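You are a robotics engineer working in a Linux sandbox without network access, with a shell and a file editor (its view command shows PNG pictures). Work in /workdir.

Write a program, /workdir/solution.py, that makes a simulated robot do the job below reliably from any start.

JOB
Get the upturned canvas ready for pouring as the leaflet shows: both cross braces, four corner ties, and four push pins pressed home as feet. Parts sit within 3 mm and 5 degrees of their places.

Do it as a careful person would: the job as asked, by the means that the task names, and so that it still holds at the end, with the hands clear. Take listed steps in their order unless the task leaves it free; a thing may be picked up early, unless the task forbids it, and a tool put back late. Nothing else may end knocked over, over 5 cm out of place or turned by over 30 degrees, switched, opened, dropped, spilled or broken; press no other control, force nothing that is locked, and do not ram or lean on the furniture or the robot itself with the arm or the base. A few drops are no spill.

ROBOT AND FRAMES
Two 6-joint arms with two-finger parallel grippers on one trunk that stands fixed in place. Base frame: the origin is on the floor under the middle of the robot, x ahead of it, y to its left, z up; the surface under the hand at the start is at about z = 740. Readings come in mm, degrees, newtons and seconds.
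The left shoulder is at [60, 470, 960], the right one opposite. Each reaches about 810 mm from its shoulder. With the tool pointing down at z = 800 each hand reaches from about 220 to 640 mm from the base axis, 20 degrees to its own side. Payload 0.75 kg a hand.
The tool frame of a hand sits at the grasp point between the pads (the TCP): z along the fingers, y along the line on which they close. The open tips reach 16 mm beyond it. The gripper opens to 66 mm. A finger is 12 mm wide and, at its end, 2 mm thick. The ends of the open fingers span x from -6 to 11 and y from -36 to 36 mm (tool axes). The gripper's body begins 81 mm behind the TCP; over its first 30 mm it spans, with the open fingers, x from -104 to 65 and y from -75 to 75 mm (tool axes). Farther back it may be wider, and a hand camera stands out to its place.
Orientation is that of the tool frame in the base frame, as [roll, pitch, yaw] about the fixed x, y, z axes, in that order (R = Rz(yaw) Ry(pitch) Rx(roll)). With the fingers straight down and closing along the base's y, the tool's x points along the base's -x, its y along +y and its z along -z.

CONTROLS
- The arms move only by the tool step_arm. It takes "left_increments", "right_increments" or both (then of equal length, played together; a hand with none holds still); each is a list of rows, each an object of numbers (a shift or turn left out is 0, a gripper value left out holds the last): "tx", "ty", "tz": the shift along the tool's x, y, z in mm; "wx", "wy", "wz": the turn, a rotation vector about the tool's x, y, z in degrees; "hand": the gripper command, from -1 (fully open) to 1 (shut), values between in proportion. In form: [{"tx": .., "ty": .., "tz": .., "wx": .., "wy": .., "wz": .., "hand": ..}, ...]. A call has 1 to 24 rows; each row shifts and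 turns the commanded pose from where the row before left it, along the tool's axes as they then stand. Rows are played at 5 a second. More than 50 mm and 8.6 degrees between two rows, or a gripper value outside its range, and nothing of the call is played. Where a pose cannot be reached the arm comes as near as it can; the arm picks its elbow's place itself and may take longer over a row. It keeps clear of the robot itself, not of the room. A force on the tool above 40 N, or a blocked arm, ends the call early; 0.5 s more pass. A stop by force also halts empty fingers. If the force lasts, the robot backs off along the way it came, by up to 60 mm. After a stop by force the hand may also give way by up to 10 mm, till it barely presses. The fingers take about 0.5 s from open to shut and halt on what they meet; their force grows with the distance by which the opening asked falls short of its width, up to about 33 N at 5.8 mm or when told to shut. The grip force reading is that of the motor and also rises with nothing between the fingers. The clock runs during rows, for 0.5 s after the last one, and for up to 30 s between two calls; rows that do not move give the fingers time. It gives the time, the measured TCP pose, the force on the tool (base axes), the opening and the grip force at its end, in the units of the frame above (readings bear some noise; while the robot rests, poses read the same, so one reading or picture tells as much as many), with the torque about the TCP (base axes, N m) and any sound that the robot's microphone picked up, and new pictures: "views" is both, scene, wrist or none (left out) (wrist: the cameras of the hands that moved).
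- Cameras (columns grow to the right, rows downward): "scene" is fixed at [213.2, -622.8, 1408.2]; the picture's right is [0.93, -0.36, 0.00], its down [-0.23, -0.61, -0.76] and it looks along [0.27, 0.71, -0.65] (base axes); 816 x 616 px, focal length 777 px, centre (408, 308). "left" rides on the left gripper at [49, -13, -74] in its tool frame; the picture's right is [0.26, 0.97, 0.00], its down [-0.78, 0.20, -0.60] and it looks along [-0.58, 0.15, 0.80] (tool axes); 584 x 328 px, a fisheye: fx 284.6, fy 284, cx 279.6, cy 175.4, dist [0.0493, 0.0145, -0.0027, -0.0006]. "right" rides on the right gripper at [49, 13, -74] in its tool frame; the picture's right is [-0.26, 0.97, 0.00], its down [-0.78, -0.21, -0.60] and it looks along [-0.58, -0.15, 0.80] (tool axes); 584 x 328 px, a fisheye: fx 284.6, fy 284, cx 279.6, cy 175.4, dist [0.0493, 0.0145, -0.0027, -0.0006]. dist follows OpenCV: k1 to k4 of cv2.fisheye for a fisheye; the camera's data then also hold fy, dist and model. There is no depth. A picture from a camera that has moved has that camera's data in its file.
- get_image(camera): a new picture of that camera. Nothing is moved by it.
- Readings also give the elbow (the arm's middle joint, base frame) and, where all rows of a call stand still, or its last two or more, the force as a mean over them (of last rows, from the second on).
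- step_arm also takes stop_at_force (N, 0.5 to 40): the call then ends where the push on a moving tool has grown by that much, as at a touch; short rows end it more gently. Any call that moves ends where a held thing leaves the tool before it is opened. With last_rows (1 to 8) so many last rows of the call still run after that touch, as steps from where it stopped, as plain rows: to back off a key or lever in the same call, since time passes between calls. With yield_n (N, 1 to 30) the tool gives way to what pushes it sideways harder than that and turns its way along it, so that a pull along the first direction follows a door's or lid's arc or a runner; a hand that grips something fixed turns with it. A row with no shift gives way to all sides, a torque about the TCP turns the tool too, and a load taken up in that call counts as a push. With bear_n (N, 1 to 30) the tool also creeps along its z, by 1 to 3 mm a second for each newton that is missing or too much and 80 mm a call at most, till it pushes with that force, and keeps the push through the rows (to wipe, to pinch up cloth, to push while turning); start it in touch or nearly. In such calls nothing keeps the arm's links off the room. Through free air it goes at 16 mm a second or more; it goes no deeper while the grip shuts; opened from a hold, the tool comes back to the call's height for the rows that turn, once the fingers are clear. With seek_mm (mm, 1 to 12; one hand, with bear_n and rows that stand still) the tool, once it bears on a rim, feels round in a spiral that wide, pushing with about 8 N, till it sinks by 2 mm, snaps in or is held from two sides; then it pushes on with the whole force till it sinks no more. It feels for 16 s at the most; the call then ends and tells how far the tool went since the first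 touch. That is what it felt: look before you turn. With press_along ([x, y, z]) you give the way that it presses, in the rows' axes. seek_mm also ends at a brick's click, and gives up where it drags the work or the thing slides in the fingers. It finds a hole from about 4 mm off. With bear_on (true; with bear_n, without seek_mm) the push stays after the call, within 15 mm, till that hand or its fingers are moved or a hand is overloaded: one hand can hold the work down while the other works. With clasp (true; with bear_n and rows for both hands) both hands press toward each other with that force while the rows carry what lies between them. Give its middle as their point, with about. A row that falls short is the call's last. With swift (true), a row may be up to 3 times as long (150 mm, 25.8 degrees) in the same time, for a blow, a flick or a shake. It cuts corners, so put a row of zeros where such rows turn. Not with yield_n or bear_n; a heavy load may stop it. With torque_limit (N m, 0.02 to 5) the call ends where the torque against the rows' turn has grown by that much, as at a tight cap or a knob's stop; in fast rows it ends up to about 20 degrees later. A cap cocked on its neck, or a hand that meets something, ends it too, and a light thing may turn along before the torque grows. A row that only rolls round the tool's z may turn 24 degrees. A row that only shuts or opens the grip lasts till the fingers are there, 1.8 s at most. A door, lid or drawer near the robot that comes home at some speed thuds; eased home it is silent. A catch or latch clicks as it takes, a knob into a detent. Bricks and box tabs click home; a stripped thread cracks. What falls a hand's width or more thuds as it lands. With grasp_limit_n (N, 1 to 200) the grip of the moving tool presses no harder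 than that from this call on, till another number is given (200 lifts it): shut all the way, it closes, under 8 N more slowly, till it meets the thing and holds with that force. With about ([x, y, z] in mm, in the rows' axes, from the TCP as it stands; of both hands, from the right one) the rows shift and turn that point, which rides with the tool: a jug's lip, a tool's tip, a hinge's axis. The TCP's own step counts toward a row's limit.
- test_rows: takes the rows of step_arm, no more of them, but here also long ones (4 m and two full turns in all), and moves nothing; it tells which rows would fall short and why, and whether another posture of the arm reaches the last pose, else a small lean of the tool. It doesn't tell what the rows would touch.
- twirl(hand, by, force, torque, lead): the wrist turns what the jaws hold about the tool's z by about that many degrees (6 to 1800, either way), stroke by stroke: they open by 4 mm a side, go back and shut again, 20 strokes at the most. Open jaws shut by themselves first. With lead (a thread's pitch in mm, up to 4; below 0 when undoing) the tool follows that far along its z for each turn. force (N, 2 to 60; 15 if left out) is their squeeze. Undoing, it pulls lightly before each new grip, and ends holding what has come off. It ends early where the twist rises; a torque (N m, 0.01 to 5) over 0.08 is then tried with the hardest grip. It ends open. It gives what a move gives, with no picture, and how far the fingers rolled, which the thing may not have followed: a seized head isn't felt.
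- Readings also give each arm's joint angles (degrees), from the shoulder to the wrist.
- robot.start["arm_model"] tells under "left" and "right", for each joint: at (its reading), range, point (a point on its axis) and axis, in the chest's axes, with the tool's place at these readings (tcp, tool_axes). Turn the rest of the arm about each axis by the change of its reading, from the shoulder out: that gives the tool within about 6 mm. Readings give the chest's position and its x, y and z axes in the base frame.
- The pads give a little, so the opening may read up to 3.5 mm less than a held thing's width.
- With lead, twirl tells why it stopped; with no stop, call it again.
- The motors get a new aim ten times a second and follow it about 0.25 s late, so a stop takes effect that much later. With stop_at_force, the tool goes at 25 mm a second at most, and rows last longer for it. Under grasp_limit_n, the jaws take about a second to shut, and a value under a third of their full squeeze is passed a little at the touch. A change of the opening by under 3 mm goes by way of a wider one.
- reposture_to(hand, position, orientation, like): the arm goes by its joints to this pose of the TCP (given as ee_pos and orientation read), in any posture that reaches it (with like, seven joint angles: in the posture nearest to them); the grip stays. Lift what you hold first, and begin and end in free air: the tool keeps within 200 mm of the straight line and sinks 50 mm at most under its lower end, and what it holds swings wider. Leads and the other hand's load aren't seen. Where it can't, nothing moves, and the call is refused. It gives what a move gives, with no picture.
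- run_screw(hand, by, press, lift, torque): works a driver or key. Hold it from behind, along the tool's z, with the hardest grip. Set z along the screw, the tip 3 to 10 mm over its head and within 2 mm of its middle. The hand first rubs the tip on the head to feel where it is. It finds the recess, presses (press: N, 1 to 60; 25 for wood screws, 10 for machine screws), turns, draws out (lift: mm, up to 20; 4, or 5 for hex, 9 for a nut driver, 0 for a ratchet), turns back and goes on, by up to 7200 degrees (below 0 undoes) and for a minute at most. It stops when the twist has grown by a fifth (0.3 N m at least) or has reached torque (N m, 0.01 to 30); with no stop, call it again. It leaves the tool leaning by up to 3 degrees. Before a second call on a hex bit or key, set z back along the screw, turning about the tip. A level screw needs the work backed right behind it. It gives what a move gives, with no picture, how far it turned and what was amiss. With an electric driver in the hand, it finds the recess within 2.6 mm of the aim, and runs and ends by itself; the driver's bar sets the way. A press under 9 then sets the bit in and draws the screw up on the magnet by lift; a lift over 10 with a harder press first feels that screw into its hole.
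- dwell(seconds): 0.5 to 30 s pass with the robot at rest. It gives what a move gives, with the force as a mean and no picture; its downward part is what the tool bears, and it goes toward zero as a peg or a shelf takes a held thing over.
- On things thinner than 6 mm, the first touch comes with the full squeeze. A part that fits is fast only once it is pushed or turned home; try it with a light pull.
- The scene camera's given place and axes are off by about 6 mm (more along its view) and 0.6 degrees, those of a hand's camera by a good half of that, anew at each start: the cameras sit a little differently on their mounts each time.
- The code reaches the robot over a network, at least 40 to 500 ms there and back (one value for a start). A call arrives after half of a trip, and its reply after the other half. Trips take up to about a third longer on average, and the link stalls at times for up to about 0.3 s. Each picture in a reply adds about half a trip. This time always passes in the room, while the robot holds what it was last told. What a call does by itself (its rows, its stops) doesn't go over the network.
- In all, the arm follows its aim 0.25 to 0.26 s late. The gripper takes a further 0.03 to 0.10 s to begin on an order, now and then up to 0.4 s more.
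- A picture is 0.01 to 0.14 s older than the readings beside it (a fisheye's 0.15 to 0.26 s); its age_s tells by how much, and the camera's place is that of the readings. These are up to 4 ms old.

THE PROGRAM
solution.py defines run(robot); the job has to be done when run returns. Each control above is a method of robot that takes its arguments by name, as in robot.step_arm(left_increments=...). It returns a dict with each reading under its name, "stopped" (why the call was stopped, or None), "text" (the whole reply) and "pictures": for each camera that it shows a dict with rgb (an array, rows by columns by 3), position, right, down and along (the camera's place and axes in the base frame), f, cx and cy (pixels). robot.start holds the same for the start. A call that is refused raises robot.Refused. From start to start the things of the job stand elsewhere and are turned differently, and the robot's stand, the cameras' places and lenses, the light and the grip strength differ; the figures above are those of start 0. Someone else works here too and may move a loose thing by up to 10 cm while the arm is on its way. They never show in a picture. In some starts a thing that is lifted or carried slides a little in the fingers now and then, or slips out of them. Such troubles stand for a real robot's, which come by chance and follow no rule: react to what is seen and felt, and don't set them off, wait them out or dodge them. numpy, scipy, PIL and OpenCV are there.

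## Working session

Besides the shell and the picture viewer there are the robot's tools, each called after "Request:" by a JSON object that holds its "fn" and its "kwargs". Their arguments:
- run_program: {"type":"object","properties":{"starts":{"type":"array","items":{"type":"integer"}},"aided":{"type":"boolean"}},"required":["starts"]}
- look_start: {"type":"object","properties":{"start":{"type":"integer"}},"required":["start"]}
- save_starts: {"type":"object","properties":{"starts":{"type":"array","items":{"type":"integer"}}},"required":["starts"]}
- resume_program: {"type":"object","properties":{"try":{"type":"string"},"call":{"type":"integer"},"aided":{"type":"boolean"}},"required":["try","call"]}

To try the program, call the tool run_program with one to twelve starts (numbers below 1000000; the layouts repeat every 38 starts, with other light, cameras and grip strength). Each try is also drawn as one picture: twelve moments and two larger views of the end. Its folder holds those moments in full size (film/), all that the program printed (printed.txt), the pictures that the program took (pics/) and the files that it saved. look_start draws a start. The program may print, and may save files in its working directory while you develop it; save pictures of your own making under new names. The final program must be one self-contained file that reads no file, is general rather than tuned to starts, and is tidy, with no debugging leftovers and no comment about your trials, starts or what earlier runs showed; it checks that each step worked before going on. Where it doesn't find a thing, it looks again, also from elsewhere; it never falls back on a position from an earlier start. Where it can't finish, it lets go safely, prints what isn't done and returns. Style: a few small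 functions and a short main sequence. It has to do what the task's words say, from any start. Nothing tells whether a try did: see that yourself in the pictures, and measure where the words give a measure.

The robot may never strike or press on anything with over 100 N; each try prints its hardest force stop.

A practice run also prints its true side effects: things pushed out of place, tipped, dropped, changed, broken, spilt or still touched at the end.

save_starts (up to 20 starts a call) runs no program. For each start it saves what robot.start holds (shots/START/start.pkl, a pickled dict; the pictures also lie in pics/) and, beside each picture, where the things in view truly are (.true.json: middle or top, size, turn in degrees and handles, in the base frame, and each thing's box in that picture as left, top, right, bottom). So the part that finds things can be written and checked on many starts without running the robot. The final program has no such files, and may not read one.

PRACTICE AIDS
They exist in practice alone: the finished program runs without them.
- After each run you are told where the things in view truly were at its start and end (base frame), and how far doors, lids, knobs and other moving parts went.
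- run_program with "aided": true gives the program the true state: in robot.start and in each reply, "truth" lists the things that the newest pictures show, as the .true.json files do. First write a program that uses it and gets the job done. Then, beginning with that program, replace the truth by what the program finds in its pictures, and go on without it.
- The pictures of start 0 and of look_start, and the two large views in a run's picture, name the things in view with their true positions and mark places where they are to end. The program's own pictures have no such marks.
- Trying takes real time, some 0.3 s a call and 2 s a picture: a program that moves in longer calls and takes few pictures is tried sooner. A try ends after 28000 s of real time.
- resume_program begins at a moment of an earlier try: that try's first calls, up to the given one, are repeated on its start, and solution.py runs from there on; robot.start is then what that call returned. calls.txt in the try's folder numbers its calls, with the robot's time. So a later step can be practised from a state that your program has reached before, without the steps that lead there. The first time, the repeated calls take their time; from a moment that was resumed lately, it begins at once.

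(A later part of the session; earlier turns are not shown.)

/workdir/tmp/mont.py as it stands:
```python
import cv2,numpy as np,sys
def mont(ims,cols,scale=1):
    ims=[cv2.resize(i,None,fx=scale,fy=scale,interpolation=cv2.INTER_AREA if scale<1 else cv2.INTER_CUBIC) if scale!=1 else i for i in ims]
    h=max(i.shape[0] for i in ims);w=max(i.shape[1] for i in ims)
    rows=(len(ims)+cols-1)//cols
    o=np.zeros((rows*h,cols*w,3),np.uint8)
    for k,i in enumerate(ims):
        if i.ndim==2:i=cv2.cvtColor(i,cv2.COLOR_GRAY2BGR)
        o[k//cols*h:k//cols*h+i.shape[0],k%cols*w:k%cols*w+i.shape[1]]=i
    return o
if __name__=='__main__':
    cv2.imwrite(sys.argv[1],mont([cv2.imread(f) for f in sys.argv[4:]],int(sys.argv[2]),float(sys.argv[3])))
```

View /workdir/tmp/a.jpg

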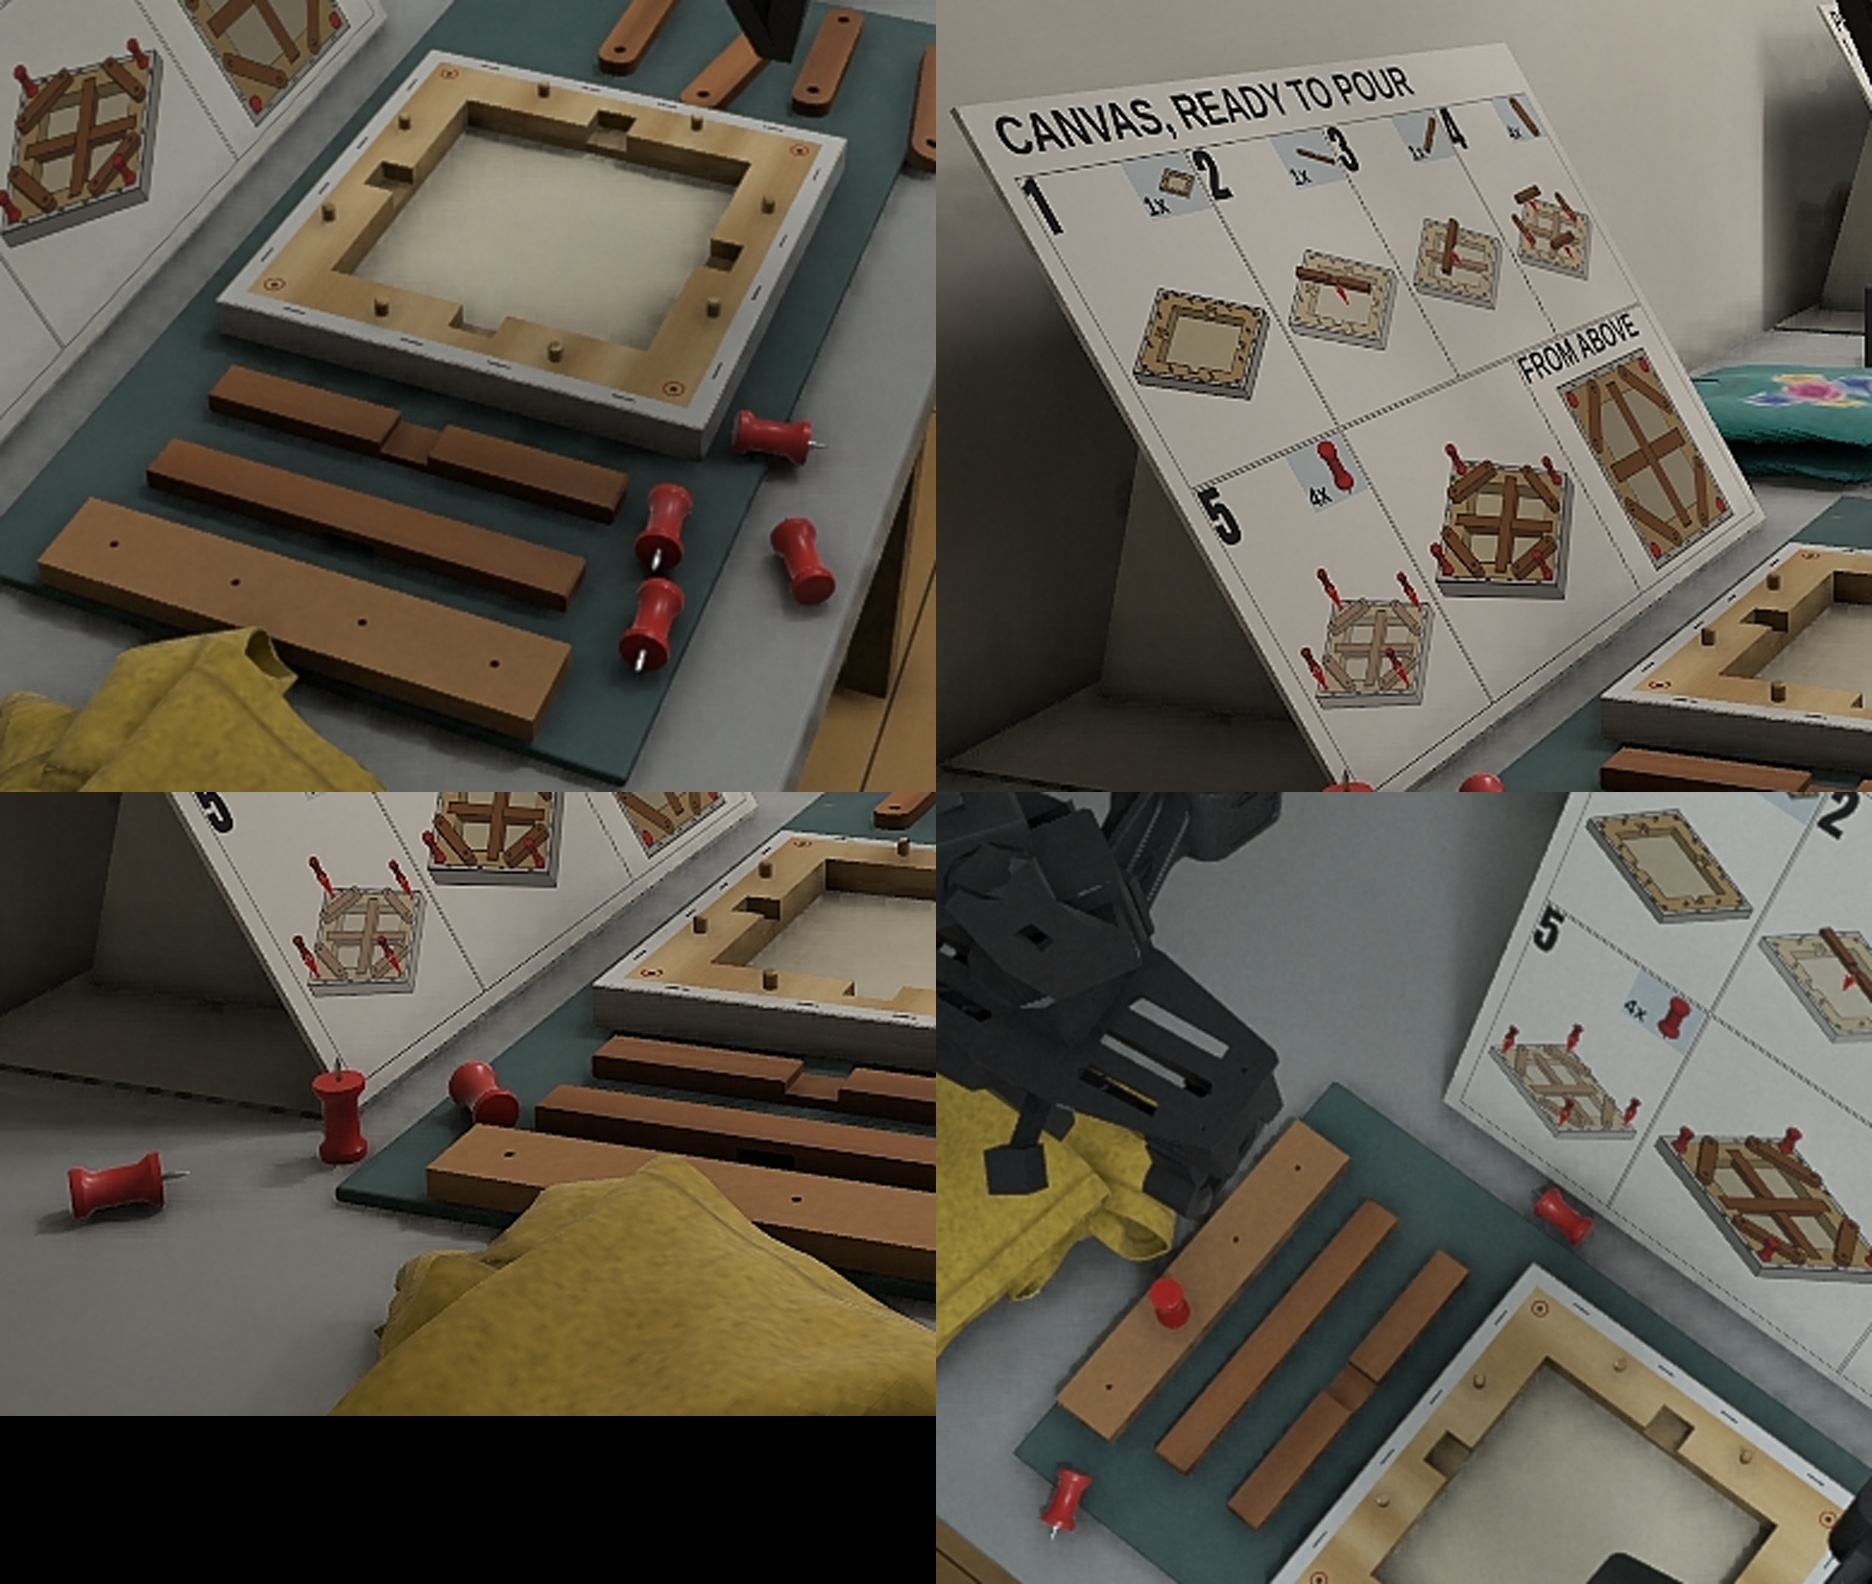

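Request:
{"fn": "save_starts", "kwargs": {"starts": [20,21,22,23,24,25,26,27,28,29,30,31,32,33,34,35,36,37,38,39]}}

```text
shots/20: start.pkl, pics/000_scene.true.json, pics/000_right.true.json, pics/000_left.true.json
shots/21: start.pkl, pics/000_scene.true.json, pics/000_right.true.json, pics/000_left.true.json
shots/22: start.pkl, pics/000_scene.true.json, pics/000_right.true.json, pics/000_left.true.json
shots/23: start.pkl, pics/000_scene.true.json, pics/000_right.true.json, pics/000_left.true.json
shots/24: start.pkl, pics/000_scene.true.json, pics/000_right.true.json, pics/000_left.true.json
shots/25: start.pkl, pics/000_scene.true.json, pics/000_right.true.json, pics/000_left.true.json
shots/26: start.pkl, pics/000_scene.true.json, pics/000_right.true.json, pics/000_left.true.json
shots/27: start.pkl, pics/000_scene.true.json, pics/000_right.true.json, pics/000_left.true.json
shots/28: start.pkl, pics/000_scene.true.json, pics/000_right.true.json, pics/000_left.true.json
shots/29: start.pkl, pics/000_scene.true.json, pics/000_right.true.json, pics/000_left.true.json
shots/30: start.pkl, pics/000_scene.true.json, pics/000_right.true.json, pics/000_left.true.json
shots/31: start.pkl, pics/000_scene.true.json, pics/000_right.true.json, pics/000_left.true.json
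shots/32: start.pkl, pics/000_scene.true.json, pics/000_right.true.json, pics/000_left.true.json
shots/33: start.pkl, pics/000_scene.true.json, pics/000_right.true.json, pics/000_left.true.json
shots/34: start.pkl, pics/000_scene.true.json, pics/000_right.true.json, pics/000_left.true.json
shots/35: start.pkl, pics/000_scene.true.json, pics/000_right.true.json, pics/000_left.true.json
shots/36: start.pkl, pics/000_scene.true.json, pics/000_right.true.json, pics/000_left.true.json
shots/37: start.pkl, pics/000_scene.true.json, pics/000_right.true.json, pics/000_left.true.json
shots/38: start.pkl, pics/000_scene.true.json, pics/000_right.true.json, pics/000_left.true.json
shots/39: start.pkl, pics/000_scene.true.json, pics/000_right.true.json, pics/000_left.true.json
```

```bash
cd /workdir; cat > tmp/lay.py <<'E'
import json,pickle,sys
def things(s):
    d={}
    for c in ['scene','left','right']:
        try:
            for t in json.load(open(f'/workdir/shots/{s}/pics/000_{c}.true.json'))['things']:
                d[(t['name'],tuple(t['centre']))]=t
        except FileNotFoundError: pass
    return list(d.values())
if __name__=='__main__':
  for s in map(int,sys.argv[1:]):
    T=things(s)
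    o=f'{s}:'
    for n,a in [('prep board','B'),('upturned canvas','C'),('cross brace','br'),('leaflet','L'),('corner tie','T'),('red push pin','P')]:
        o+=f' {a} '+'|'.join(f"{int(t['centre'][0])},{int(t['centre'][1])}"+(f",{int(t['centre'][2])}" if a=='P' else '')+(f" {int(t['yaw'])}" if a not in('B','L') else '')+(f" t{t['tilt']}" if t['tilt'] not in (0,91) else '') for t in T if t['name']==n)
    print(o)
E
python3 tmp/lay.py $(seq 20 39)
```

```text
20: B 485,-48 C 485,-48 -90 br 485,98 -180|485,146 -180 t180 L 746,-48 T 407,-246 -87|459,-246 -92|511,-246 -89|582,-249 70 P 607,228,749 175|645,239,749 -115|604,137,755 150|373,85,755 -129
21: B 485,-48 C 485,-48 -90 br 485,98 -180|485,146 -180 t180 L 739,-58 T 407,-246 -87|459,-246 -92|541,-217 -39|342,-75 94 t17 P 344,126,751 63 t77|519,198,767 163|663,286,749 -81|615,232,749 12
22: B 385,-48 C 385,-48 -90 br 385,98 180|385,146 180 t180 L 643,-48 T 273,-229 129|359,-246 -92|403,-241 81|463,-246 -94 P 533,154,749 158|578,251,749 52|509,260,749 -99|501,243,749 -106
23: B 485,-48 C 519,-40 1 br 485,98 -180|485,146 -180 t180 L  T 388,-188 -7|351,-94 -88|511,-246 -89|380,-267 -107 P 332,122,749 70|459,196,767 90|629,146,749 -3|598,287,749 -80
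24: B 485,-48 C 453,-55 -1 br 485,98 180|485,146 180 t180 L  T 407,-246 -87|459,-246 -92|511,-246 -89|563,-246 -94 P 334,207,749 18|599,260,749 111|334,156,749 30|606,132,755 162
25: B 485,-48 C 485,-48 -90 br 485,98 -180|485,146 -180 t180 L  T 407,-246 -87|361,-259 86|511,-246 -89|596,-244 89 P 359,163,755 9|338,-55,749 6|636,50,749 7|362,211,755 -103
26: B 485,-48 C 485,-48 -90 br 485,98 180|485,146 180 t180 L  T 381,-229 -102|451,-261 95|511,-246 -89|583,-228 103 P 407,196,767 90|333,190,749 49|579,333,749 82|337,108,749 -63
27: B 485,-48 C 502,-51 -82 br 485,98 180|485,146 180 t180 L  T 377,-303 -178|459,-246 -92|511,-246 -89|563,-246 -94 P 331,218,749 16|676,228,749 -105|359,113,755 -179|604,240,749 -19
28: B 435,2 C 435,2 -90 br 435,148 -180|435,196 -180 t180 L 686,26 T 325,-191 148|409,-196 -92|461,-196 -89|513,-196 -94 P 264,28,749 -10|287,239,749 -78|577,228,757 -63 t58|623,298,749 -92
29: B 385,-48 C 385,-48 -90 br 385,98 -180|385,146 -180 t180 L 643,-48 T 294,-229 57|359,-246 -92|411,-246 -89|500,-247 121 P 260,194,755 -1|583,257,749 56|537,106,749 1|519,270,749 -80
30: B 435,-48 C 435,-48 -90 br 435,98 -180|435,146 -180 t180 L 695,-34 T 323,-275 -43|409,-246 -92|461,-246 -89|513,-246 -94 P 648,264,749 35|643,209,749 -107|579,114,752 -85 t79|533,287,749 30
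31: B 435,2 C 435,2 -90 br 435,148 -180|435,196 -180 t180 L 694,-6 T 357,-196 -87|291,-109 88 t18|438,-165 -9|513,-196 -94 P 506,248,767 153|606,212,749 109|587,138,749 -12|551,241,755 21
32: B 435,2 C 435,2 -90 br 435,148 -180|435,196 -180 t180 L 693,2 T 567,-191 -83|362,-170 134|461,-196 -89|513,-196 -94 P 310,116,755 -176|600,272,749 131|519,241,767 114|325,238,758 -29 t65
33: B 435,2 C 435,2 -90 br 411,161 0|435,196 180 t180 L 693,2 T 357,-196 -87|409,-196 -92|461,-196 -89|531,-192 -67 P 288,183,749 110|409,246,767 90|324,240,758 -25 t64|586,123,753 -73 t47
34: B 435,102 C 435,102 -90 br 435,248 180|435,296 180 t180 L 698,82 T 357,-96 -87|409,-96 -92|461,-96 -89|513,-96 -94 P 612,467,749 -81|277,243,749 131|281,329,749 -12|562,132,759 -65 t43
35: B 385,-48 C 415,-48 2 br 385,98 -180|385,146 -180 t180 L 647,-75 T 261,-185 96|325,-248 88|383,-264 -58|501,-234 -102 P 243,151,751 -62 t77|482,246,749 175|530,203,749 -92|504,96,755 -85
36: B 435,-48 C 435,-48 -90 br 490,94 1|435,146 -180 t180 L 693,-48 T 357,-246 -87|409,-246 -92|461,-246 -89|513,-246 -94 P 387,107,755 -41|259,-121,749 -143|594,186,749 155|524,187,767 68
37: B 485,-48 C 485,-48 -90 br 485,98 -180|485,146 -180 t180 L  T 384,-232 -121|459,-246 -92|511,-246 -89|563,-246 -94 P 358,43,759 -4 t49|459,196,767 90|659,222,749 80|622,182,753 -89 t105
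38: B 435,2 C 412,-4 -1 br 435,148 -180|435,196 -180 t180 L 693,2 T 317,-197 -119|534,-215 -145|461,-196 -89|551,-103 94 P 659,285,749 -118|574,168,753 -57 t105|272,210,749 110|605,241,749 88
39: B 485,-48 C 485,-48 -90 br 485,98 -180|485,146 -180 t180 L  T 407,-246 -87|450,-221 81|511,-246 -89|346,-225 -81 t18 P 347,42,752 -57 t80|323,97,749 31|374,112,755 -173|362,160,755 -176
```

```bash
cd /workdir; cat > solution.py <<'E'
import numpy as np, pickle, os, time
from scipy.spatial.transform import Rotation as Rot
np.set_printoptions(precision=1,suppress=True,linewidth=200)
def pose(r,h): return np.array(r[h+'_ee_pos'],float), Rot.from_euler('xyz',r[h+'_orientation'],degrees=True).as_matrix()
def rows(p0,R0,p1,R1,n=None,hand=None):
    w=Rot.from_matrix(R0.T@R1).as_rotvec()
    n=n or int(max(1,np.ceil(np.linalg.norm(p1-p0)/30),np.ceil(np.degrees(np.linalg.norm(w))/7)))
    out=[];R=R0
    for i in range(n):
        t=R.T@(p1-p0)/n
        d=dict(zip(['tx','ty','tz','wx','wy','wz'],map(float,[*t,*np.degrees(w/n)])))
        if hand is not None:d['hand']=hand
        out.append(d);R=R@Rot.from_rotvec(w/n).as_matrix()
    return out
DOWN=np.diag([-1.,1,-1])
def run(robot):
    print(os.getcwd(),os.listdir('.'))
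    r=robot.start
    print(r.get('truth'))
    h='left'
    cmd=list(pose(r,h))
    def go(p,R,views=None,hand=None,still=0,**k):
        p=np.array(p,float)
        kw={h+'_increments':rows(*cmd,p,R,hand=hand)+[{}]*still}
        if views:kw['views']=views
        t=time.time()
        r=robot.step_arm(**kw,**k);cmd[:]=p,R
        q,Q=pose(r,h)
        print('%.1f %.1f'%(r['time_s'],time.time()-t),p,'err',q-p,np.degrees(Rot.from_matrix(Q@R.T).as_rotvec()),r[h+'_contact_force'],r[h+'_width'],r['stopped'])
        return r
    R=Rot.from_euler('z',-45,degrees=True).as_matrix()@DOWN
    r=go([400,60,950],R,'both');print(r['text']);print({k:v for k,v in r['pictures']['left'].items() if k!='rgb'})
    go([400,60,950],R)
    go([400,60,950],R,still=3)
    go([400,60,870],R,'wrist')
    go([360,70,820],R,'both')
    for i in range(1,9): go([360+i,70,820],R)
    for i in range(7,-5,-1): go([360+i,70,820],R)
    go([343,90,800],R,'both',hand=0.4,still=3)
    go([343,90,800],R,'both',hand=1,still=3)
    go([343,90,850],R,hand=-1)
    go([435,148,820],DOWN,'wrist')
    go([272,211,820],DOWN,'wrist')
    go([272,211,785],DOWN,'both')
    go([272,211,900],DOWN)
E
```

```text
(no output)
```

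Request:
{"fn": "run_program", "kwargs": {"starts": [5], "aided": true}}

```text
start 5: the program ran to its end; ended at 42 s after 32 calls; force stops 0; side effects: none; picture: runs/003_start5/film.png
truly, at the start (base frame, mm): upturned canvas middle [435.0, 2.0, 759.0], turned -90.0 degrees; cross brace middle [435.0, 148.0, 751.0], turned -180.0 degrees; cross brace middle [435.0, 196.0, 751.0], turned -180.0 degrees; corner tie middle [357.0, -196.0, 750.0], turned -87.0 degrees; corner tie middle [409.0, -196.0, 750.0], turned -92.0 degrees; corner tie middle [461.0, -196.0, 750.0], turned -89.0 degrees; corner tie middle [512.0, -233.0, 750.0], turned 89.0 degrees; red push pin middle [271.0, -30.0, 749.0], turned 115.0 degrees; red push pin middle [634.0, 291.0, 749.0], turned -51.0 degrees; red push pin middle [586.0, 235.0, 759.0], turned 122.0 degrees; red push pin middle [548.0, 202.0, 755.0], turned -128.0 degrees; yellow t-shirt middle [412.0, 380.0, 763.0], its own corners (two of the hem, then the upper outer ends) [[321.0, 389.0, 742.0], [370.0, 311.0, 755.0], [437.0, 279.0, 751.0], [410.0, 487.0, 741.0]], the middle of its top edge [503.0, 316.0, 754.0], 24% lying open; purple t-shirt middle [399.0, -397.0, 761.0], its own corners (two of the hem, then the upper outer ends) [[356.0, -405.0, 745.0], [342.0, -378.0, 742.0], [385.0, -442.0, 741.0], [342.0, -324.0, 741.0]], the middle of its top edge [438.0, -408.0, 746.0], 27% lying open; prep board middle [435.0, 2.0, 748.0], turned -90.0 degrees; leaflet middle [693.0, 2.0, 873.0], turned -90.0 degrees; folded teal t-shirt middle [650.0, -379.0, 770.0], turned -89.0 degrees
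truly, at the end (base frame, mm): upturned canvas middle [435.0, 2.0, 759.0], turned -90.0 degrees; cross brace middle [435.0, 148.0, 751.0], turned -180.0 degrees; cross brace middle [435.0, 196.0, 751.0], turned -180.0 degrees; corner tie middle [357.0, -196.0, 750.0], turned -87.0 degrees; corner tie middle [409.0, -196.0, 750.0], turned -92.0 degrees; corner tie middle [461.0, -196.0, 750.0], turned -89.0 degrees; corner tie middle [512.0, -233.0, 750.0], turned 89.0 degrees; red push pin middle [271.0, -30.0, 749.0], turned 115.0 degrees; red push pin middle [634.0, 291.0, 749.0], turned -51.0 degrees; red push pin middle [586.0, 235.0, 759.0], turned 122.0 degrees; red push pin middle [548.0, 202.0, 755.0], turned -128.0 degrees; yellow t-shirt middle [412.0, 380.0, 763.0], its own corners (two of the hem, then the upper outer ends) [[321.0, 389.0, 742.0], [370.0, 311.0, 755.0], [437.0, 279.0, 751.0], [410.0, 487.0, 741.0]], the middle of its top edge [503.0, 316.0, 754.0], 24% lying open; prep board middle [435.0, 2.0, 748.0], turned -90.0 degrees; purple t-shirt middle [399.0, -397.0, 761.0], its own corners (two of the hem, then the upper outer ends) [[356.0, -405.0, 745.0], [342.0, -378.0, 742.0], [385.0, -442.0, 741.0], [342.0, -324.0, 741.0]], the middle of its top edge [438.0, -408.0, 746.0], 27% lying open; leaflet middle [693.0, 2.0, 873.0], turned -90.0 degrees; folded teal t-shirt middle [650.0, -379.0, 770.0], turned -89.0 degrees
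.7 [360.  70. 820.] err [  2.1   0.1 -10. ] [ 0.8  0.5 -0. ] [3.7, -3.9, -0.9] 66.0 None
9.3 0.6 [361.  70. 820.] err [  1.2   0.9 -10. ] [0.8 0.4 0.2] [3.0, -3.0, -2.4] 66.0 None
10.4 0.4 [362.  70. 820.] err [-0.1  1.2 -9.9] [1.  0.4 0.2] [1.1, -2.0, -1.4] 66.0 None
11.4 0.4 [363.  70. 820.] err [-1.6  1.8 -9.6] [1.1 0.6 0.2] [0.8, -0.7, -1.7] 66.0 None
12.4 0.4 [364.  70. 820.] err [-2.6  1.8 -9.3] [1.1 0.6 0.2] [0.2, -0.5, -1.0] 66.0 None
13.4 0.4 [365.  70. 820.] err [-3.3  1.6 -8. ] [1.1 0.6 0.2] [-0.8, 0.6, -0.8] 66.0 None
14.4 0.7 [366.  70. 820.] err [-3.4  0.7 -6.7] [1.  0.4 0.2] [-1.4, 1.1, -0.8] 66.0 None
15.5 0.5 [367.  70. 820.] err [-4.2  0.6 -6.4] [1.  0.4 0.1] [-0.2, -1.0, -1.7] 66.0 None
16.5 0.5 [368.  70. 820.] err [-3.6  1.5 -6. ] [1.  0.4 0.1] [-1.2, 1.2, -0.8] 66.0 None
17.5 0.5 [367.  70. 820.] err [-1.9  1.1 -5.2] [0.9 0.4 0.1] [1.2, -0.9, -0.3] 66.0 None
18.5 0.4 [366.  70. 820.] err [-0.5  0.7 -5.3] [0.7 0.3 0.1] [1.3, -1.2, -1.4] 66.0 None
19.5 0.7 [365.  70. 820.] err [ 0.6  0.5 -5.2] [0.6 0.2 0.1] [1.0, -1.9, -0.9] 66.0 None
20.6 0.4 [364.  70. 820.] err [ 1.6  0.4 -5.2] [0.6 0.2 0.1] [2.0, -2.3, -0.5] 66.0 None
21.6 0.5 [363.  70. 820.] err [ 2.5  0.5 -5.6] [0.6 0.1 0.1] [3.5, -4.4, -0.6] 66.0 None
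22.6 0.5 [362.  70. 820.] err [ 2.9  1.2 -6.5] [0.7 0.3 0.1] [3.9, -3.3, -1.5] 66.0 None
23.6 0.5 [361.  70. 820.] err [ 2.6  2.5 -8. ] [0.9 0.4 0.1] [3.0, -4.0, -1.9] 66.0 None
24.6 0.7 [360.  70. 820.] err [ 3.2  3.3 -8.5] [0.9 0.4 0.2] [2.9, -4.7, -1.0] 66.0 None
25.7 0.5 [359.  70. 820.] err [ 2.8  2.8 -8.8] [0.9 0.4 0.2] [4.0, -4.0, -1.4] 66.0 None
26.7 0.5 [358.  70. 820.] err [ 2.9  3.3 -8.2] [0.9 0.4 0.2] [4.0, -4.8, -1.9] 66.0 None
27.7 0.5 [357.  70. 820.] err [ 3.8  3.3 -8.1] [0.9 0.4 0.2] [3.4, -3.9, -1.6] 66.0 None
28.7 0.4 [356.  70. 820.] err [ 4.6  3.  -8. ] [0.9 0.4 0.2] [4.1, -4.0, -0.7] 66.0 None
30.5 2.2 [343.  90. 800.] err [ 2.5  1.  -7.6] [0.9 0.5 0.2] [3.6, -3.6, -1.6] 20.0 None
32.6 1.9 [343.  90. 800.] err [ 3.   1.2 -7.2] [0.9 0.2 0.3] [2.1, -4.1, -2.4] 0.0 None
34.2 0.7 [343.  90. 850.] err [  1.    3.7 -12.1] [1.3 0.7 0.4] [0.7, -0.2, -1.5] 66.0 None
36.5 1.6 [435. 148. 820.] err [-2.4 -1.4  0.4] [ 0.2  0.3 -0.5] [-3.9, 3.4, 1.0] 66.0 None
38.7 1.5 [272. 211. 820.] err [ 2.9  1.  -2.1] [0.4 0.2 0.1] [1.4, -1.7, -2.2] 66.0 None
40.0 1.8 [272. 211. 785.] err [ 4.  -1.3  4.4] [-0.6 -0.7  0.3] [0.2, -0.4, 1.3] 66.0 None
42.0 0.8 [272. 211. 900.] err [-0.9  4.2 -5.1] [0.7 0.3 0.3] [0.1, 0.1, -2.2] 66.0 None
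```

```bash
cd /workdir; ls runs runs/003_start5 runs/003_start5/*/; head -c 3500 runs/003_start5/printed.txt | cut -c1-400; head -3 runs/003_start5/calls.txt | cut -c1-300; grep -n "err" runs/003_start5/printed.txt | head -5;  python3 tmp/mont.py tmp/a.jpg 3 1 $(ls runs/003_start5/pics/*left.png)
```

```text
runs:
003_start5

runs/003_start5:
calls.txt
film
film.png
pics
printed.txt
solution.py

runs/003_start5/film/:
00_0s.png
01_2s.png
02_8s.png
03_13s.png
04_19s.png
05_24s.png
06_29s.png
07_31s.png
08_33s.png
09_39s.png
10_40s.png
11_42s.png

runs/003_start5/pics/:
000_left.json
000_left.png
000_right.json
000_right.png
000_scene.json
000_scene.png
001_left.json
001_left.png
001_scene.json
001_scene.png
004_left.json
004_left.png
005_left.json
005_left.png
005_scene.json
005_scene.png
030_left.json
030_left.png
030_scene.json
030_scene.png
031_left.json
031_left.png
031_scene.json
031_scene.png
033_left.json
033_left.png
034_left.json
034_left.png
036_left.json
036_left.png
036_scene.json
036_scene.png
/workdir/runs/003_start5 ['.link', 'solution.py', 'printed.txt', 'pics']
[{'name': 'upturned canvas', 'centre': [435.0, 2.0, 759.0], 'size': [220.0, 220.0, 26.0], 'yaw': -90.0, 'tilt': 0, 'foot_top_z': [746.0, 772.0]}, {'name': 'cross brace', 'centre': [435.0, 148.0, 751.0], 'size': [179.0, 20.0, 10.0], 'yaw': -180.0, 'tilt': 0, 'foot_top_z': [746.0, 756.0]}, {'name': 'cross brace', 'centre': [435.0, 196.0, 751.0], 'size': [179.0, 20.0, 10.0], 'yaw': -180.0, 'tilt': 18
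2.1 2.2 [400.  60. 950.] err [-1.6  1.9  0.8] [0.1 0.  0.5] [-3.8, 4.8, -1.3] 66.0 None
time_s: 2.1
left_ee_pos: [398.4, 61.9, 950.8]
left_orientation: [179.9, -0.1, 135.5]
left_contact_force: [-3.8, 4.8, -1.3]
left_ft_torque: [0.02, -0.04, 0.04]
left_width: 66.0
left_gripper_force: 0.0
left_joint angles: [50.4, 37.8, 0.0, 54.1, -0.1, 88.3, 5.8]
left_elbow: [206.9, 291.9, 1160.9]
right_ee_pos: [376.9, -176.9, 992.8]
right_orientation: [-178.9, -1.2, -179.7]
right_contact_force: [-1.2, -1.3, -0.2]
right_ft_torque: [0.03, -0.06, -0.02]
right_width: 66.0
right_gripper_force: 0.1
right_joint angles: [42.8, 16.0, 0.0, 81.6, 0.1, 84.1, 42.4]
right_elbow: [162.9, -375.0, 1232.0]
left joints allow a turn about the tool's z of: [180.0, 
1 2.1 s step_arm
2 3.4 s step_arm
3 5.0 s step_arm
3:2.1 2.2 [400.  60. 950.] err [-1.6  1.9  0.8] [0.1 0.  0.5] [-3.8, 4.8, -1.3] 66.0 None
25:3.4 0.5 [400.  60. 950.] err [-1.3  1.4  0.9] [0.1 0.  0.4] [-3.6, 5.3, -1.8] 66.0 None
26:5.0 0.6 [400.  60. 950.] err [-1.2  1.3  1. ] [0.1 0.  0.4] [-3.4, 4.5, -1.4] 66.0 None
27:6.5 1.2 [400.  60. 870.] err [ 1.4 -2.6  6.5] [-0.4 -0.4  0.1] [0.6, -0.8, 1.0] 66.0 None
28:8.0 1.7 [360.  70. 820.] err [  2.1   0.1 -10. ] [ 0.8  0.5 -0. ] [3.7, -3.9, -0.9] 66.0 None
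```

View /workdir/tmp/a.jpg

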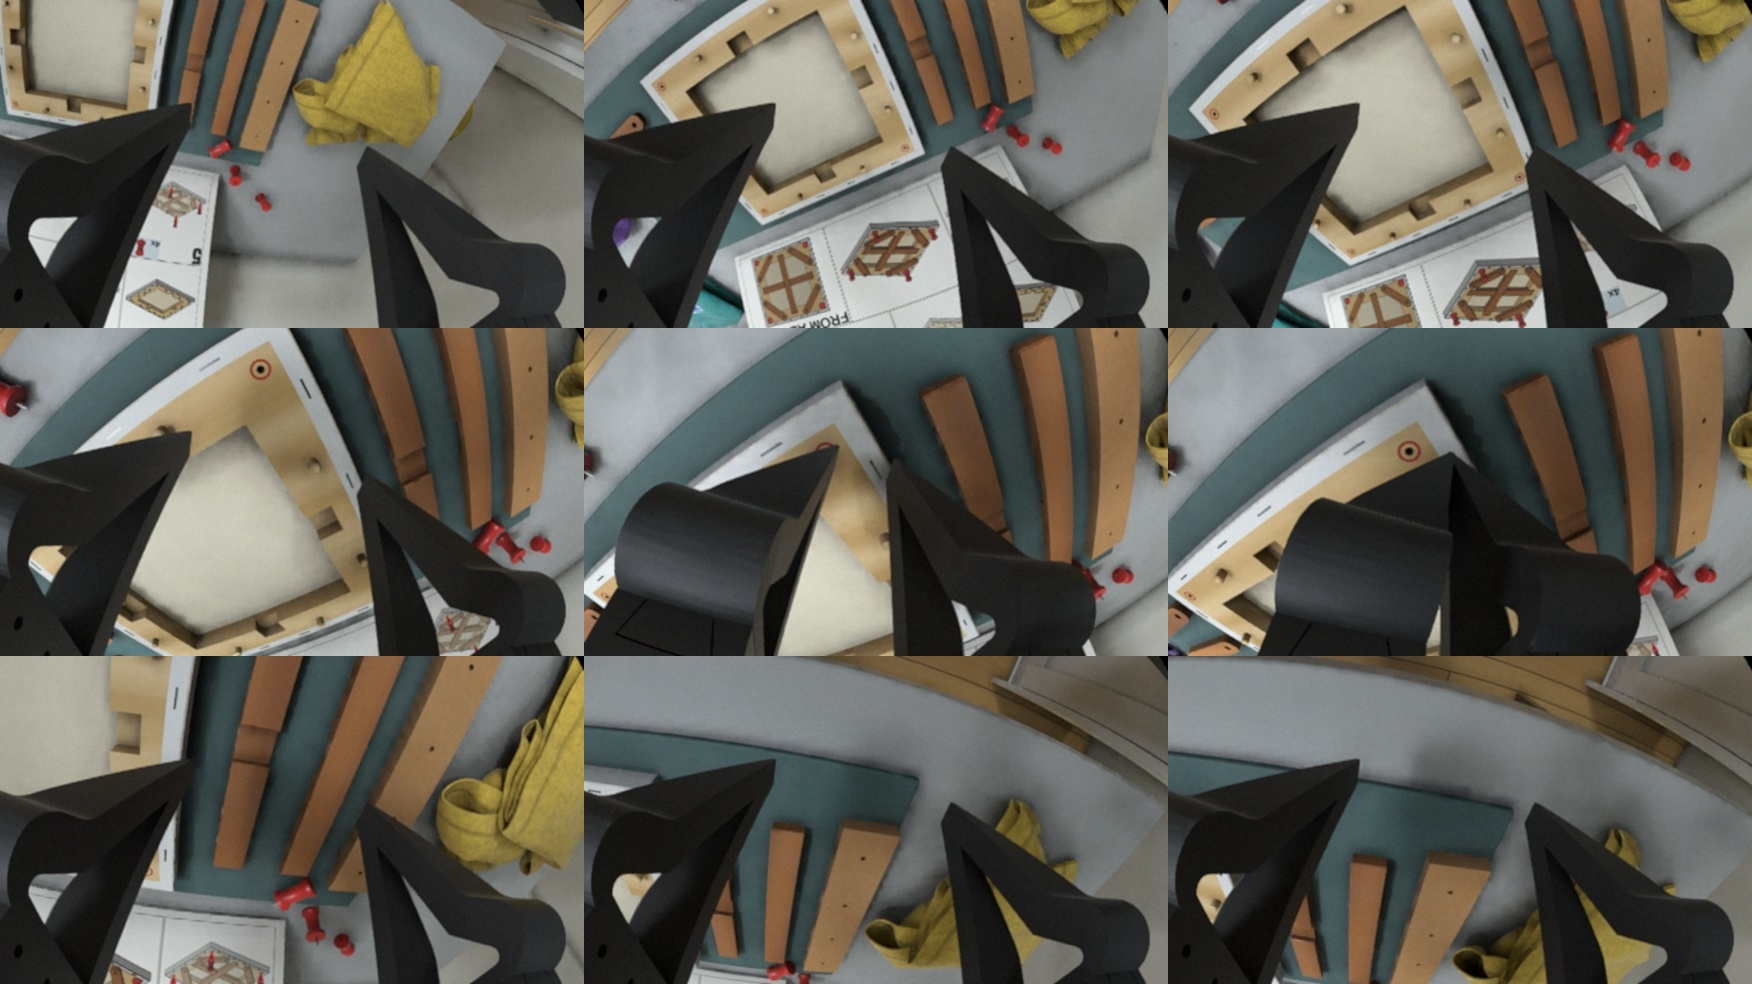

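```bash
cd /workdir; sed -n 18,24p runs/003_start5/printed.txt | cut -c1-500; python3 - <<'E'
import pickle,numpy as np,cv2,sys
sys.path.insert(0,'tmp')
from mont import mont
for s in [0,1,2,38]:
    st=pickle.load(open(f'shots/{s}/start.pkl','rb'))
    for c in ['left','right']:
        p=st['pictures'][c];print(s,p['f'],p['fy'],p['cx'],p['cy'],p['dist'],p['rgb'].shape,end=' ')
    print()
def rect(p,x0,x1,y0,y1,z,k):
    X,Y=np.meshgrid(np.arange(x0,x1,1/k),np.arange(y1,y0,-1/k))
    P=np.stack([X,Y,X*0+z],-1)-p['position']
    u=p['f']*(P@p['right'])/(P@p['along'])+p['cx'];v=p['f']*(P@p['down'])/(P@p['along'])+p['cy']
    return cv2.remap(p['rgb'][...,::-1],u.astype('f4'),v.astype('f4'),cv2.INTER_CUBIC)
st=pickle.load(open(f'shots/1/start.pkl','rb'))
cv2.imwrite('tmp/a.jpg',rect(st['pictures']['scene'],485-125,485+125,-48-125,-48+125,772,4))
E
```

```text
right_gripper_force: 0.1
right_joint angles: [42.8, 16.0, 0.0, 81.6, 0.1, 84.1, 42.4]
right_elbow: [162.9, -375.0, 1232.0]
left joints allow a turn about the tool's z of: [180.0, -170.0]
chest position: [-0.1, -0.1, 960.2]
chest axes: [[1.0, 0.0, 0.0], [0.0, 1.0, 0.0], [0.0, 0.0, 1.0]]
{'position': array([ 354.4,   86.5, 1024.2]), 'right': array([0.5, 0.9, 0. ]), 'down': array([ 0.7, -0.4,  0.6]), 'along': array([ 0.5, -0.3, -0.8]), 'f': 284.6, 'cx': 279.6, 'cy': 175.4, 'fy': 284.0, 'dist': array([ 0.,  0., -0., -0.]), 'model': 'fisheye', 'age_s': 0.153}
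0 284.6 284.0 279.6 175.4 [ 0.0493  0.0145 -0.0027 -0.0006] (328, 584, 3) 0 284.6 284.0 279.6 175.4 [ 0.0493  0.0145 -0.0027 -0.0006] (328, 584, 3) 
1 284.6 284.0 279.6 175.4 [ 0.0493  0.0145 -0.0027 -0.0006] (328, 584, 3) 1 284.6 284.0 279.6 175.4 [ 0.0493  0.0145 -0.0027 -0.0006] (328, 584, 3) 
2 284.6 284.0 279.6 175.4 [ 0.0493  0.0145 -0.0027 -0.0006] (328, 584, 3) 2 284.6 284.0 279.6 175.4 [ 0.0493  0.0145 -0.0027 -0.0006] (328, 584, 3) 
38 284.6 284.0 279.6 175.4 [ 0.0493  0.0145 -0.0027 -0.0006] (328, 584, 3) 38 284.6 284.0 279.6 175.4 [ 0.0493  0.0145 -0.0027 -0.0006] (328, 584, 3) 
```

View /workdir/tmp/a.jpg

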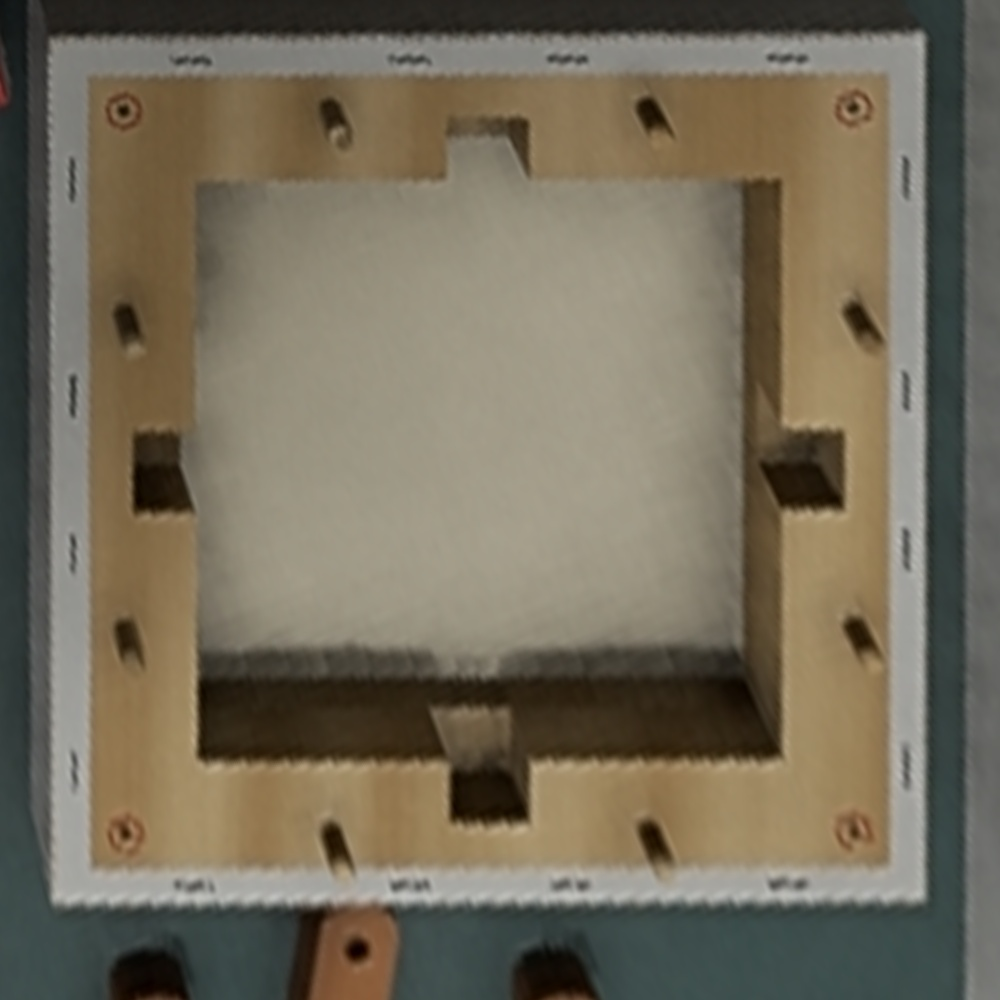

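```bash
cd /workdir; mkdir -p dev; cat > dev/kin.py <<'E'
import numpy as np, cv2, pickle
from scipy.spatial.transform import Rotation as Rot
np.set_printoptions(precision=2,suppress=True,linewidth=200)
SIDE={'left':1,'right':-1}
def rot(axis,deg): return Rot.from_euler(axis,deg,degrees=True).as_matrix()
def rotv(v): return cv2.Rodrigues(np.asarray(v,float))[0]
def logr(R): return Rot.from_matrix(R).as_rotvec()
def frame(R=np.eye(3),p=(0,0,0)):
    T=np.eye(4);T[:3,:3]=R;T[:3,3]=p;return T
def inv(T): return frame(T[:3,:3].T,-T[:3,:3].T@T[:3,3])
def app(T,P): return np.asarray(P,float)@T[:3,:3].T+T[:3,3]
DOWN=np.diag([-1.,1,-1])
UP,FORE,HAND,BEND=305.94,300.,199.7,11.31
def reading(r,h): return frame(Rot.from_euler('xyz',r[h+'_orientation'],degrees=True).as_matrix(),r[h+'_ee_pos'])
def joints(r,h):
    q=np.array(r[h+'_joint angles'])[[0,1,3,4,5,6]]
    return q*np.array([-SIDE[h],1,1,-SIDE[h],1,-SIDE[h]])
def fk(h,q,full=False):
    S=np.array([60,470*SIDE[h],960.])
    R1=rot('z',q[0]);E=S+R1@rot('y',q[1]+BEND)@[0,0,UP]
    R3=R1@rot('y',q[1]+q[2]-90);W=E+R3[:,0]*FORE
    R4=R3@rot('x',q[3]);R=R4@rot('y',q[4])@rot('x',q[5])@rot('y',90)
    T=frame(R,W+R[:,2]*HAND)
    if full: return T,np.array([S,S,E,W,W,W]),np.array([[0,0,1],R1[:,1],R1[:,1],R3[:,0],R4[:,1],R[:,2]])
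    return T
def ik(h,T):
    d=T[:3,3]-HAND*T[:3,2]-[60,470*SIDE[h],960.]
    L=np.linalg.norm(d)
    if L>UP+FORE-0.1: return None
    q0=np.degrees(np.arctan2(d[1],d[0]))
    a=np.degrees(np.arccos(d[2]/L)-np.arccos((UP**2+L*L-FORE**2)/(2*UP*L)))
    b=np.degrees(np.arccos((L*L-UP**2-FORE**2)/(2*UP*FORE)))
    q1,q2=a-BEND,b+BEND
    M=(rot('z',q0)@rot('y',q1+q2-90)).T@T[:3,:3]@rot('y',-90)
    return np.array([q0,q1,q2,*np.degrees([np.arctan2(M[1,0],-M[2,0]),np.arccos(np.clip(M[0,0],-1,1)),np.arctan2(M[0,1],M[0,2])])])
def torows(Ts,hand=None):
    out=[]
    for A,B in zip(Ts,Ts[1:]):
        D=inv(A)@B
        d=dict(zip(['tx','ty','tz','wx','wy','wz'],map(float,[*D[:3,3],*np.degrees(logr(D[:3,:3]))])))
        if hand is not None:d['hand']=hand
        out.append(d)
    return out
class Log:
    def __init__(s,robot):
        s.r=robot;s.start=robot.start;s.Refused=robot.Refused;s.f=open('log.pkl','wb');s.n=0;s.put('start',{},robot.start)
    def put(s,name,kw,r):
        r=dict(r);r['pictures']={c:{k:v for k,v in p.items() if k!='rgb'} for c,p in (r.get('pictures') or {}).items()}
        pickle.dump(dict(n=s.n,name=name,kw=kw,r=r),s.f);s.f.flush()
    def note(s,**kw):
        pickle.dump(dict(n=s.n,name='note',**kw),s.f);s.f.flush()
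    def __getattr__(s,name):
        def f(**kw):
            r=getattr(s.r,name)(**kw);s.n+=1;s.put(name,kw,r);return r
        return f
class A0:
    def __init__(s,robot,h):
        s.robot=robot;s.h=h;s.r=robot.start;s.cmd=reading(s.r,h)
    def play(s,Ts,hand=None,still=0,views=None,**kw):
        rows=torows([s.cmd]+list(Ts)+[Ts[-1]]*still,hand)
        for i in range(0,len(rows),24):
            k=dict(kw)
            if views and i+24>=len(rows):k['views']=views
            s.r=s.robot.step_arm(**{s.h+'_increments':rows[i:i+24]},**k)
            if s.r['stopped']:print('stopped',s.r['stopped'])
        s.cmd=Ts[-1];s.robot.note(h=s.h,cmd=s.cmd)
        return s.r
    def goj(s,T,**kw):
        a,b=ik(s.h,s.cmd),ik(s.h,T)
        n=1
        while True:
            Ts=[fk(s.h,a+(b-a)*i/n) for i in range(n+1)]
            if all(np.linalg.norm([r['tx'],r['ty'],r['tz']])<40 and np.linalg.norm([r['wx'],r['wy'],r['wz']])<8 for r in torows(Ts)):break
            n+=1
        return s.play(Ts[1:],**kw)
E
cat > dev/e1.py <<'E'
def run(robot):
    robot=Log(robot)
    c=[t for t in robot.start['truth'] if 'canvas' in t['name']][0]['centre']
    arms={h:A0(robot,h) for h in SIDE}
    rng=np.random.default_rng(1)
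    park=lambda h:arms[h].goj(frame(rot('z',-20*SIDE[h])@DOWN,[330,380*SIDE[h],1000]))
    park('right')
    for h,a in arms.items():
        n=0
        while n<26:
            tgt=np.array(c)+[rng.uniform(-70,40),rng.uniform(-70,70),5]
            R=rotv(np.radians([*rng.uniform(-30,30,2),0]))@rot('z',rng.uniform(-170,170))@DOWN
            along=R@[-.58,.15*SIDE[h],.8]+R@[.3,0,.2]
            along/=np.linalg.norm(along)
            if along[2]>-.55:continue
            p=tgt-along*rng.uniform(190,330)-R@[49,-13*SIDE[h],-74]
            T=frame(R,p);q=ik(h,T)
            if q is None or q[2]<35 or not 25<q[4]<120 or abs(q[5])>160 or p[2]<850 or p[0]>c[0]+20:continue
            q0=ik(h,a.cmd)
            mid=[fk(h,q0+(q-q0)*t)[:3,3] for t in np.linspace(0,1,8)]
            if n and any(m[2]<845 or m[0]>c[0]+30 for m in mid):continue
            a.goj(T,views='wrist',still=1);n+=1
            if n in (1,):
                for j in range(6):
                    for d in [.25,.5,.75,1,1.5,2,2.5,3,2.75,2.5,2.25,2,1.5,1,.5,0]:
                        qq=q.copy();qq[j]-=d
                        a.goj(fk(h,qq),views='wrist' if d in(3,0) else None,still=1 if d in(3,0) else 0)
        park(h)
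E
cat dev/kin.py dev/e1.py > solution.py; cd dev; python3 - <<'E'
from kin import *
for s in [0,4,6,15]:
    st=pickle.load(open(f'../shots/{s}/start.pkl','rb'))
    for h in SIDE: print(ik(h,reading(st,h))-joints(st,h))
E
```

```text
[ 0.03 -0.13  0.22 -0.02 -0.09 -0.06]
[ 0.04 -0.05  0.12  0.03 -0.09  0.03]
[-0.07 -0.11  0.09  0.07 -0.08 -0.07]
[ 0.02 -0.13  0.14 -0.03 -0.07  0.01]
[-0.02 -0.14  0.07 -0.03  0.03 -0.13]
[-0.01 -0.06  0.08 -0.02 -0.08 -0.02]
[ 0.03 -0.14  0.14  0.   -0.08 -0.08]
[ 0.05 -0.1   0.11  0.01 -0.11  0.04]
```

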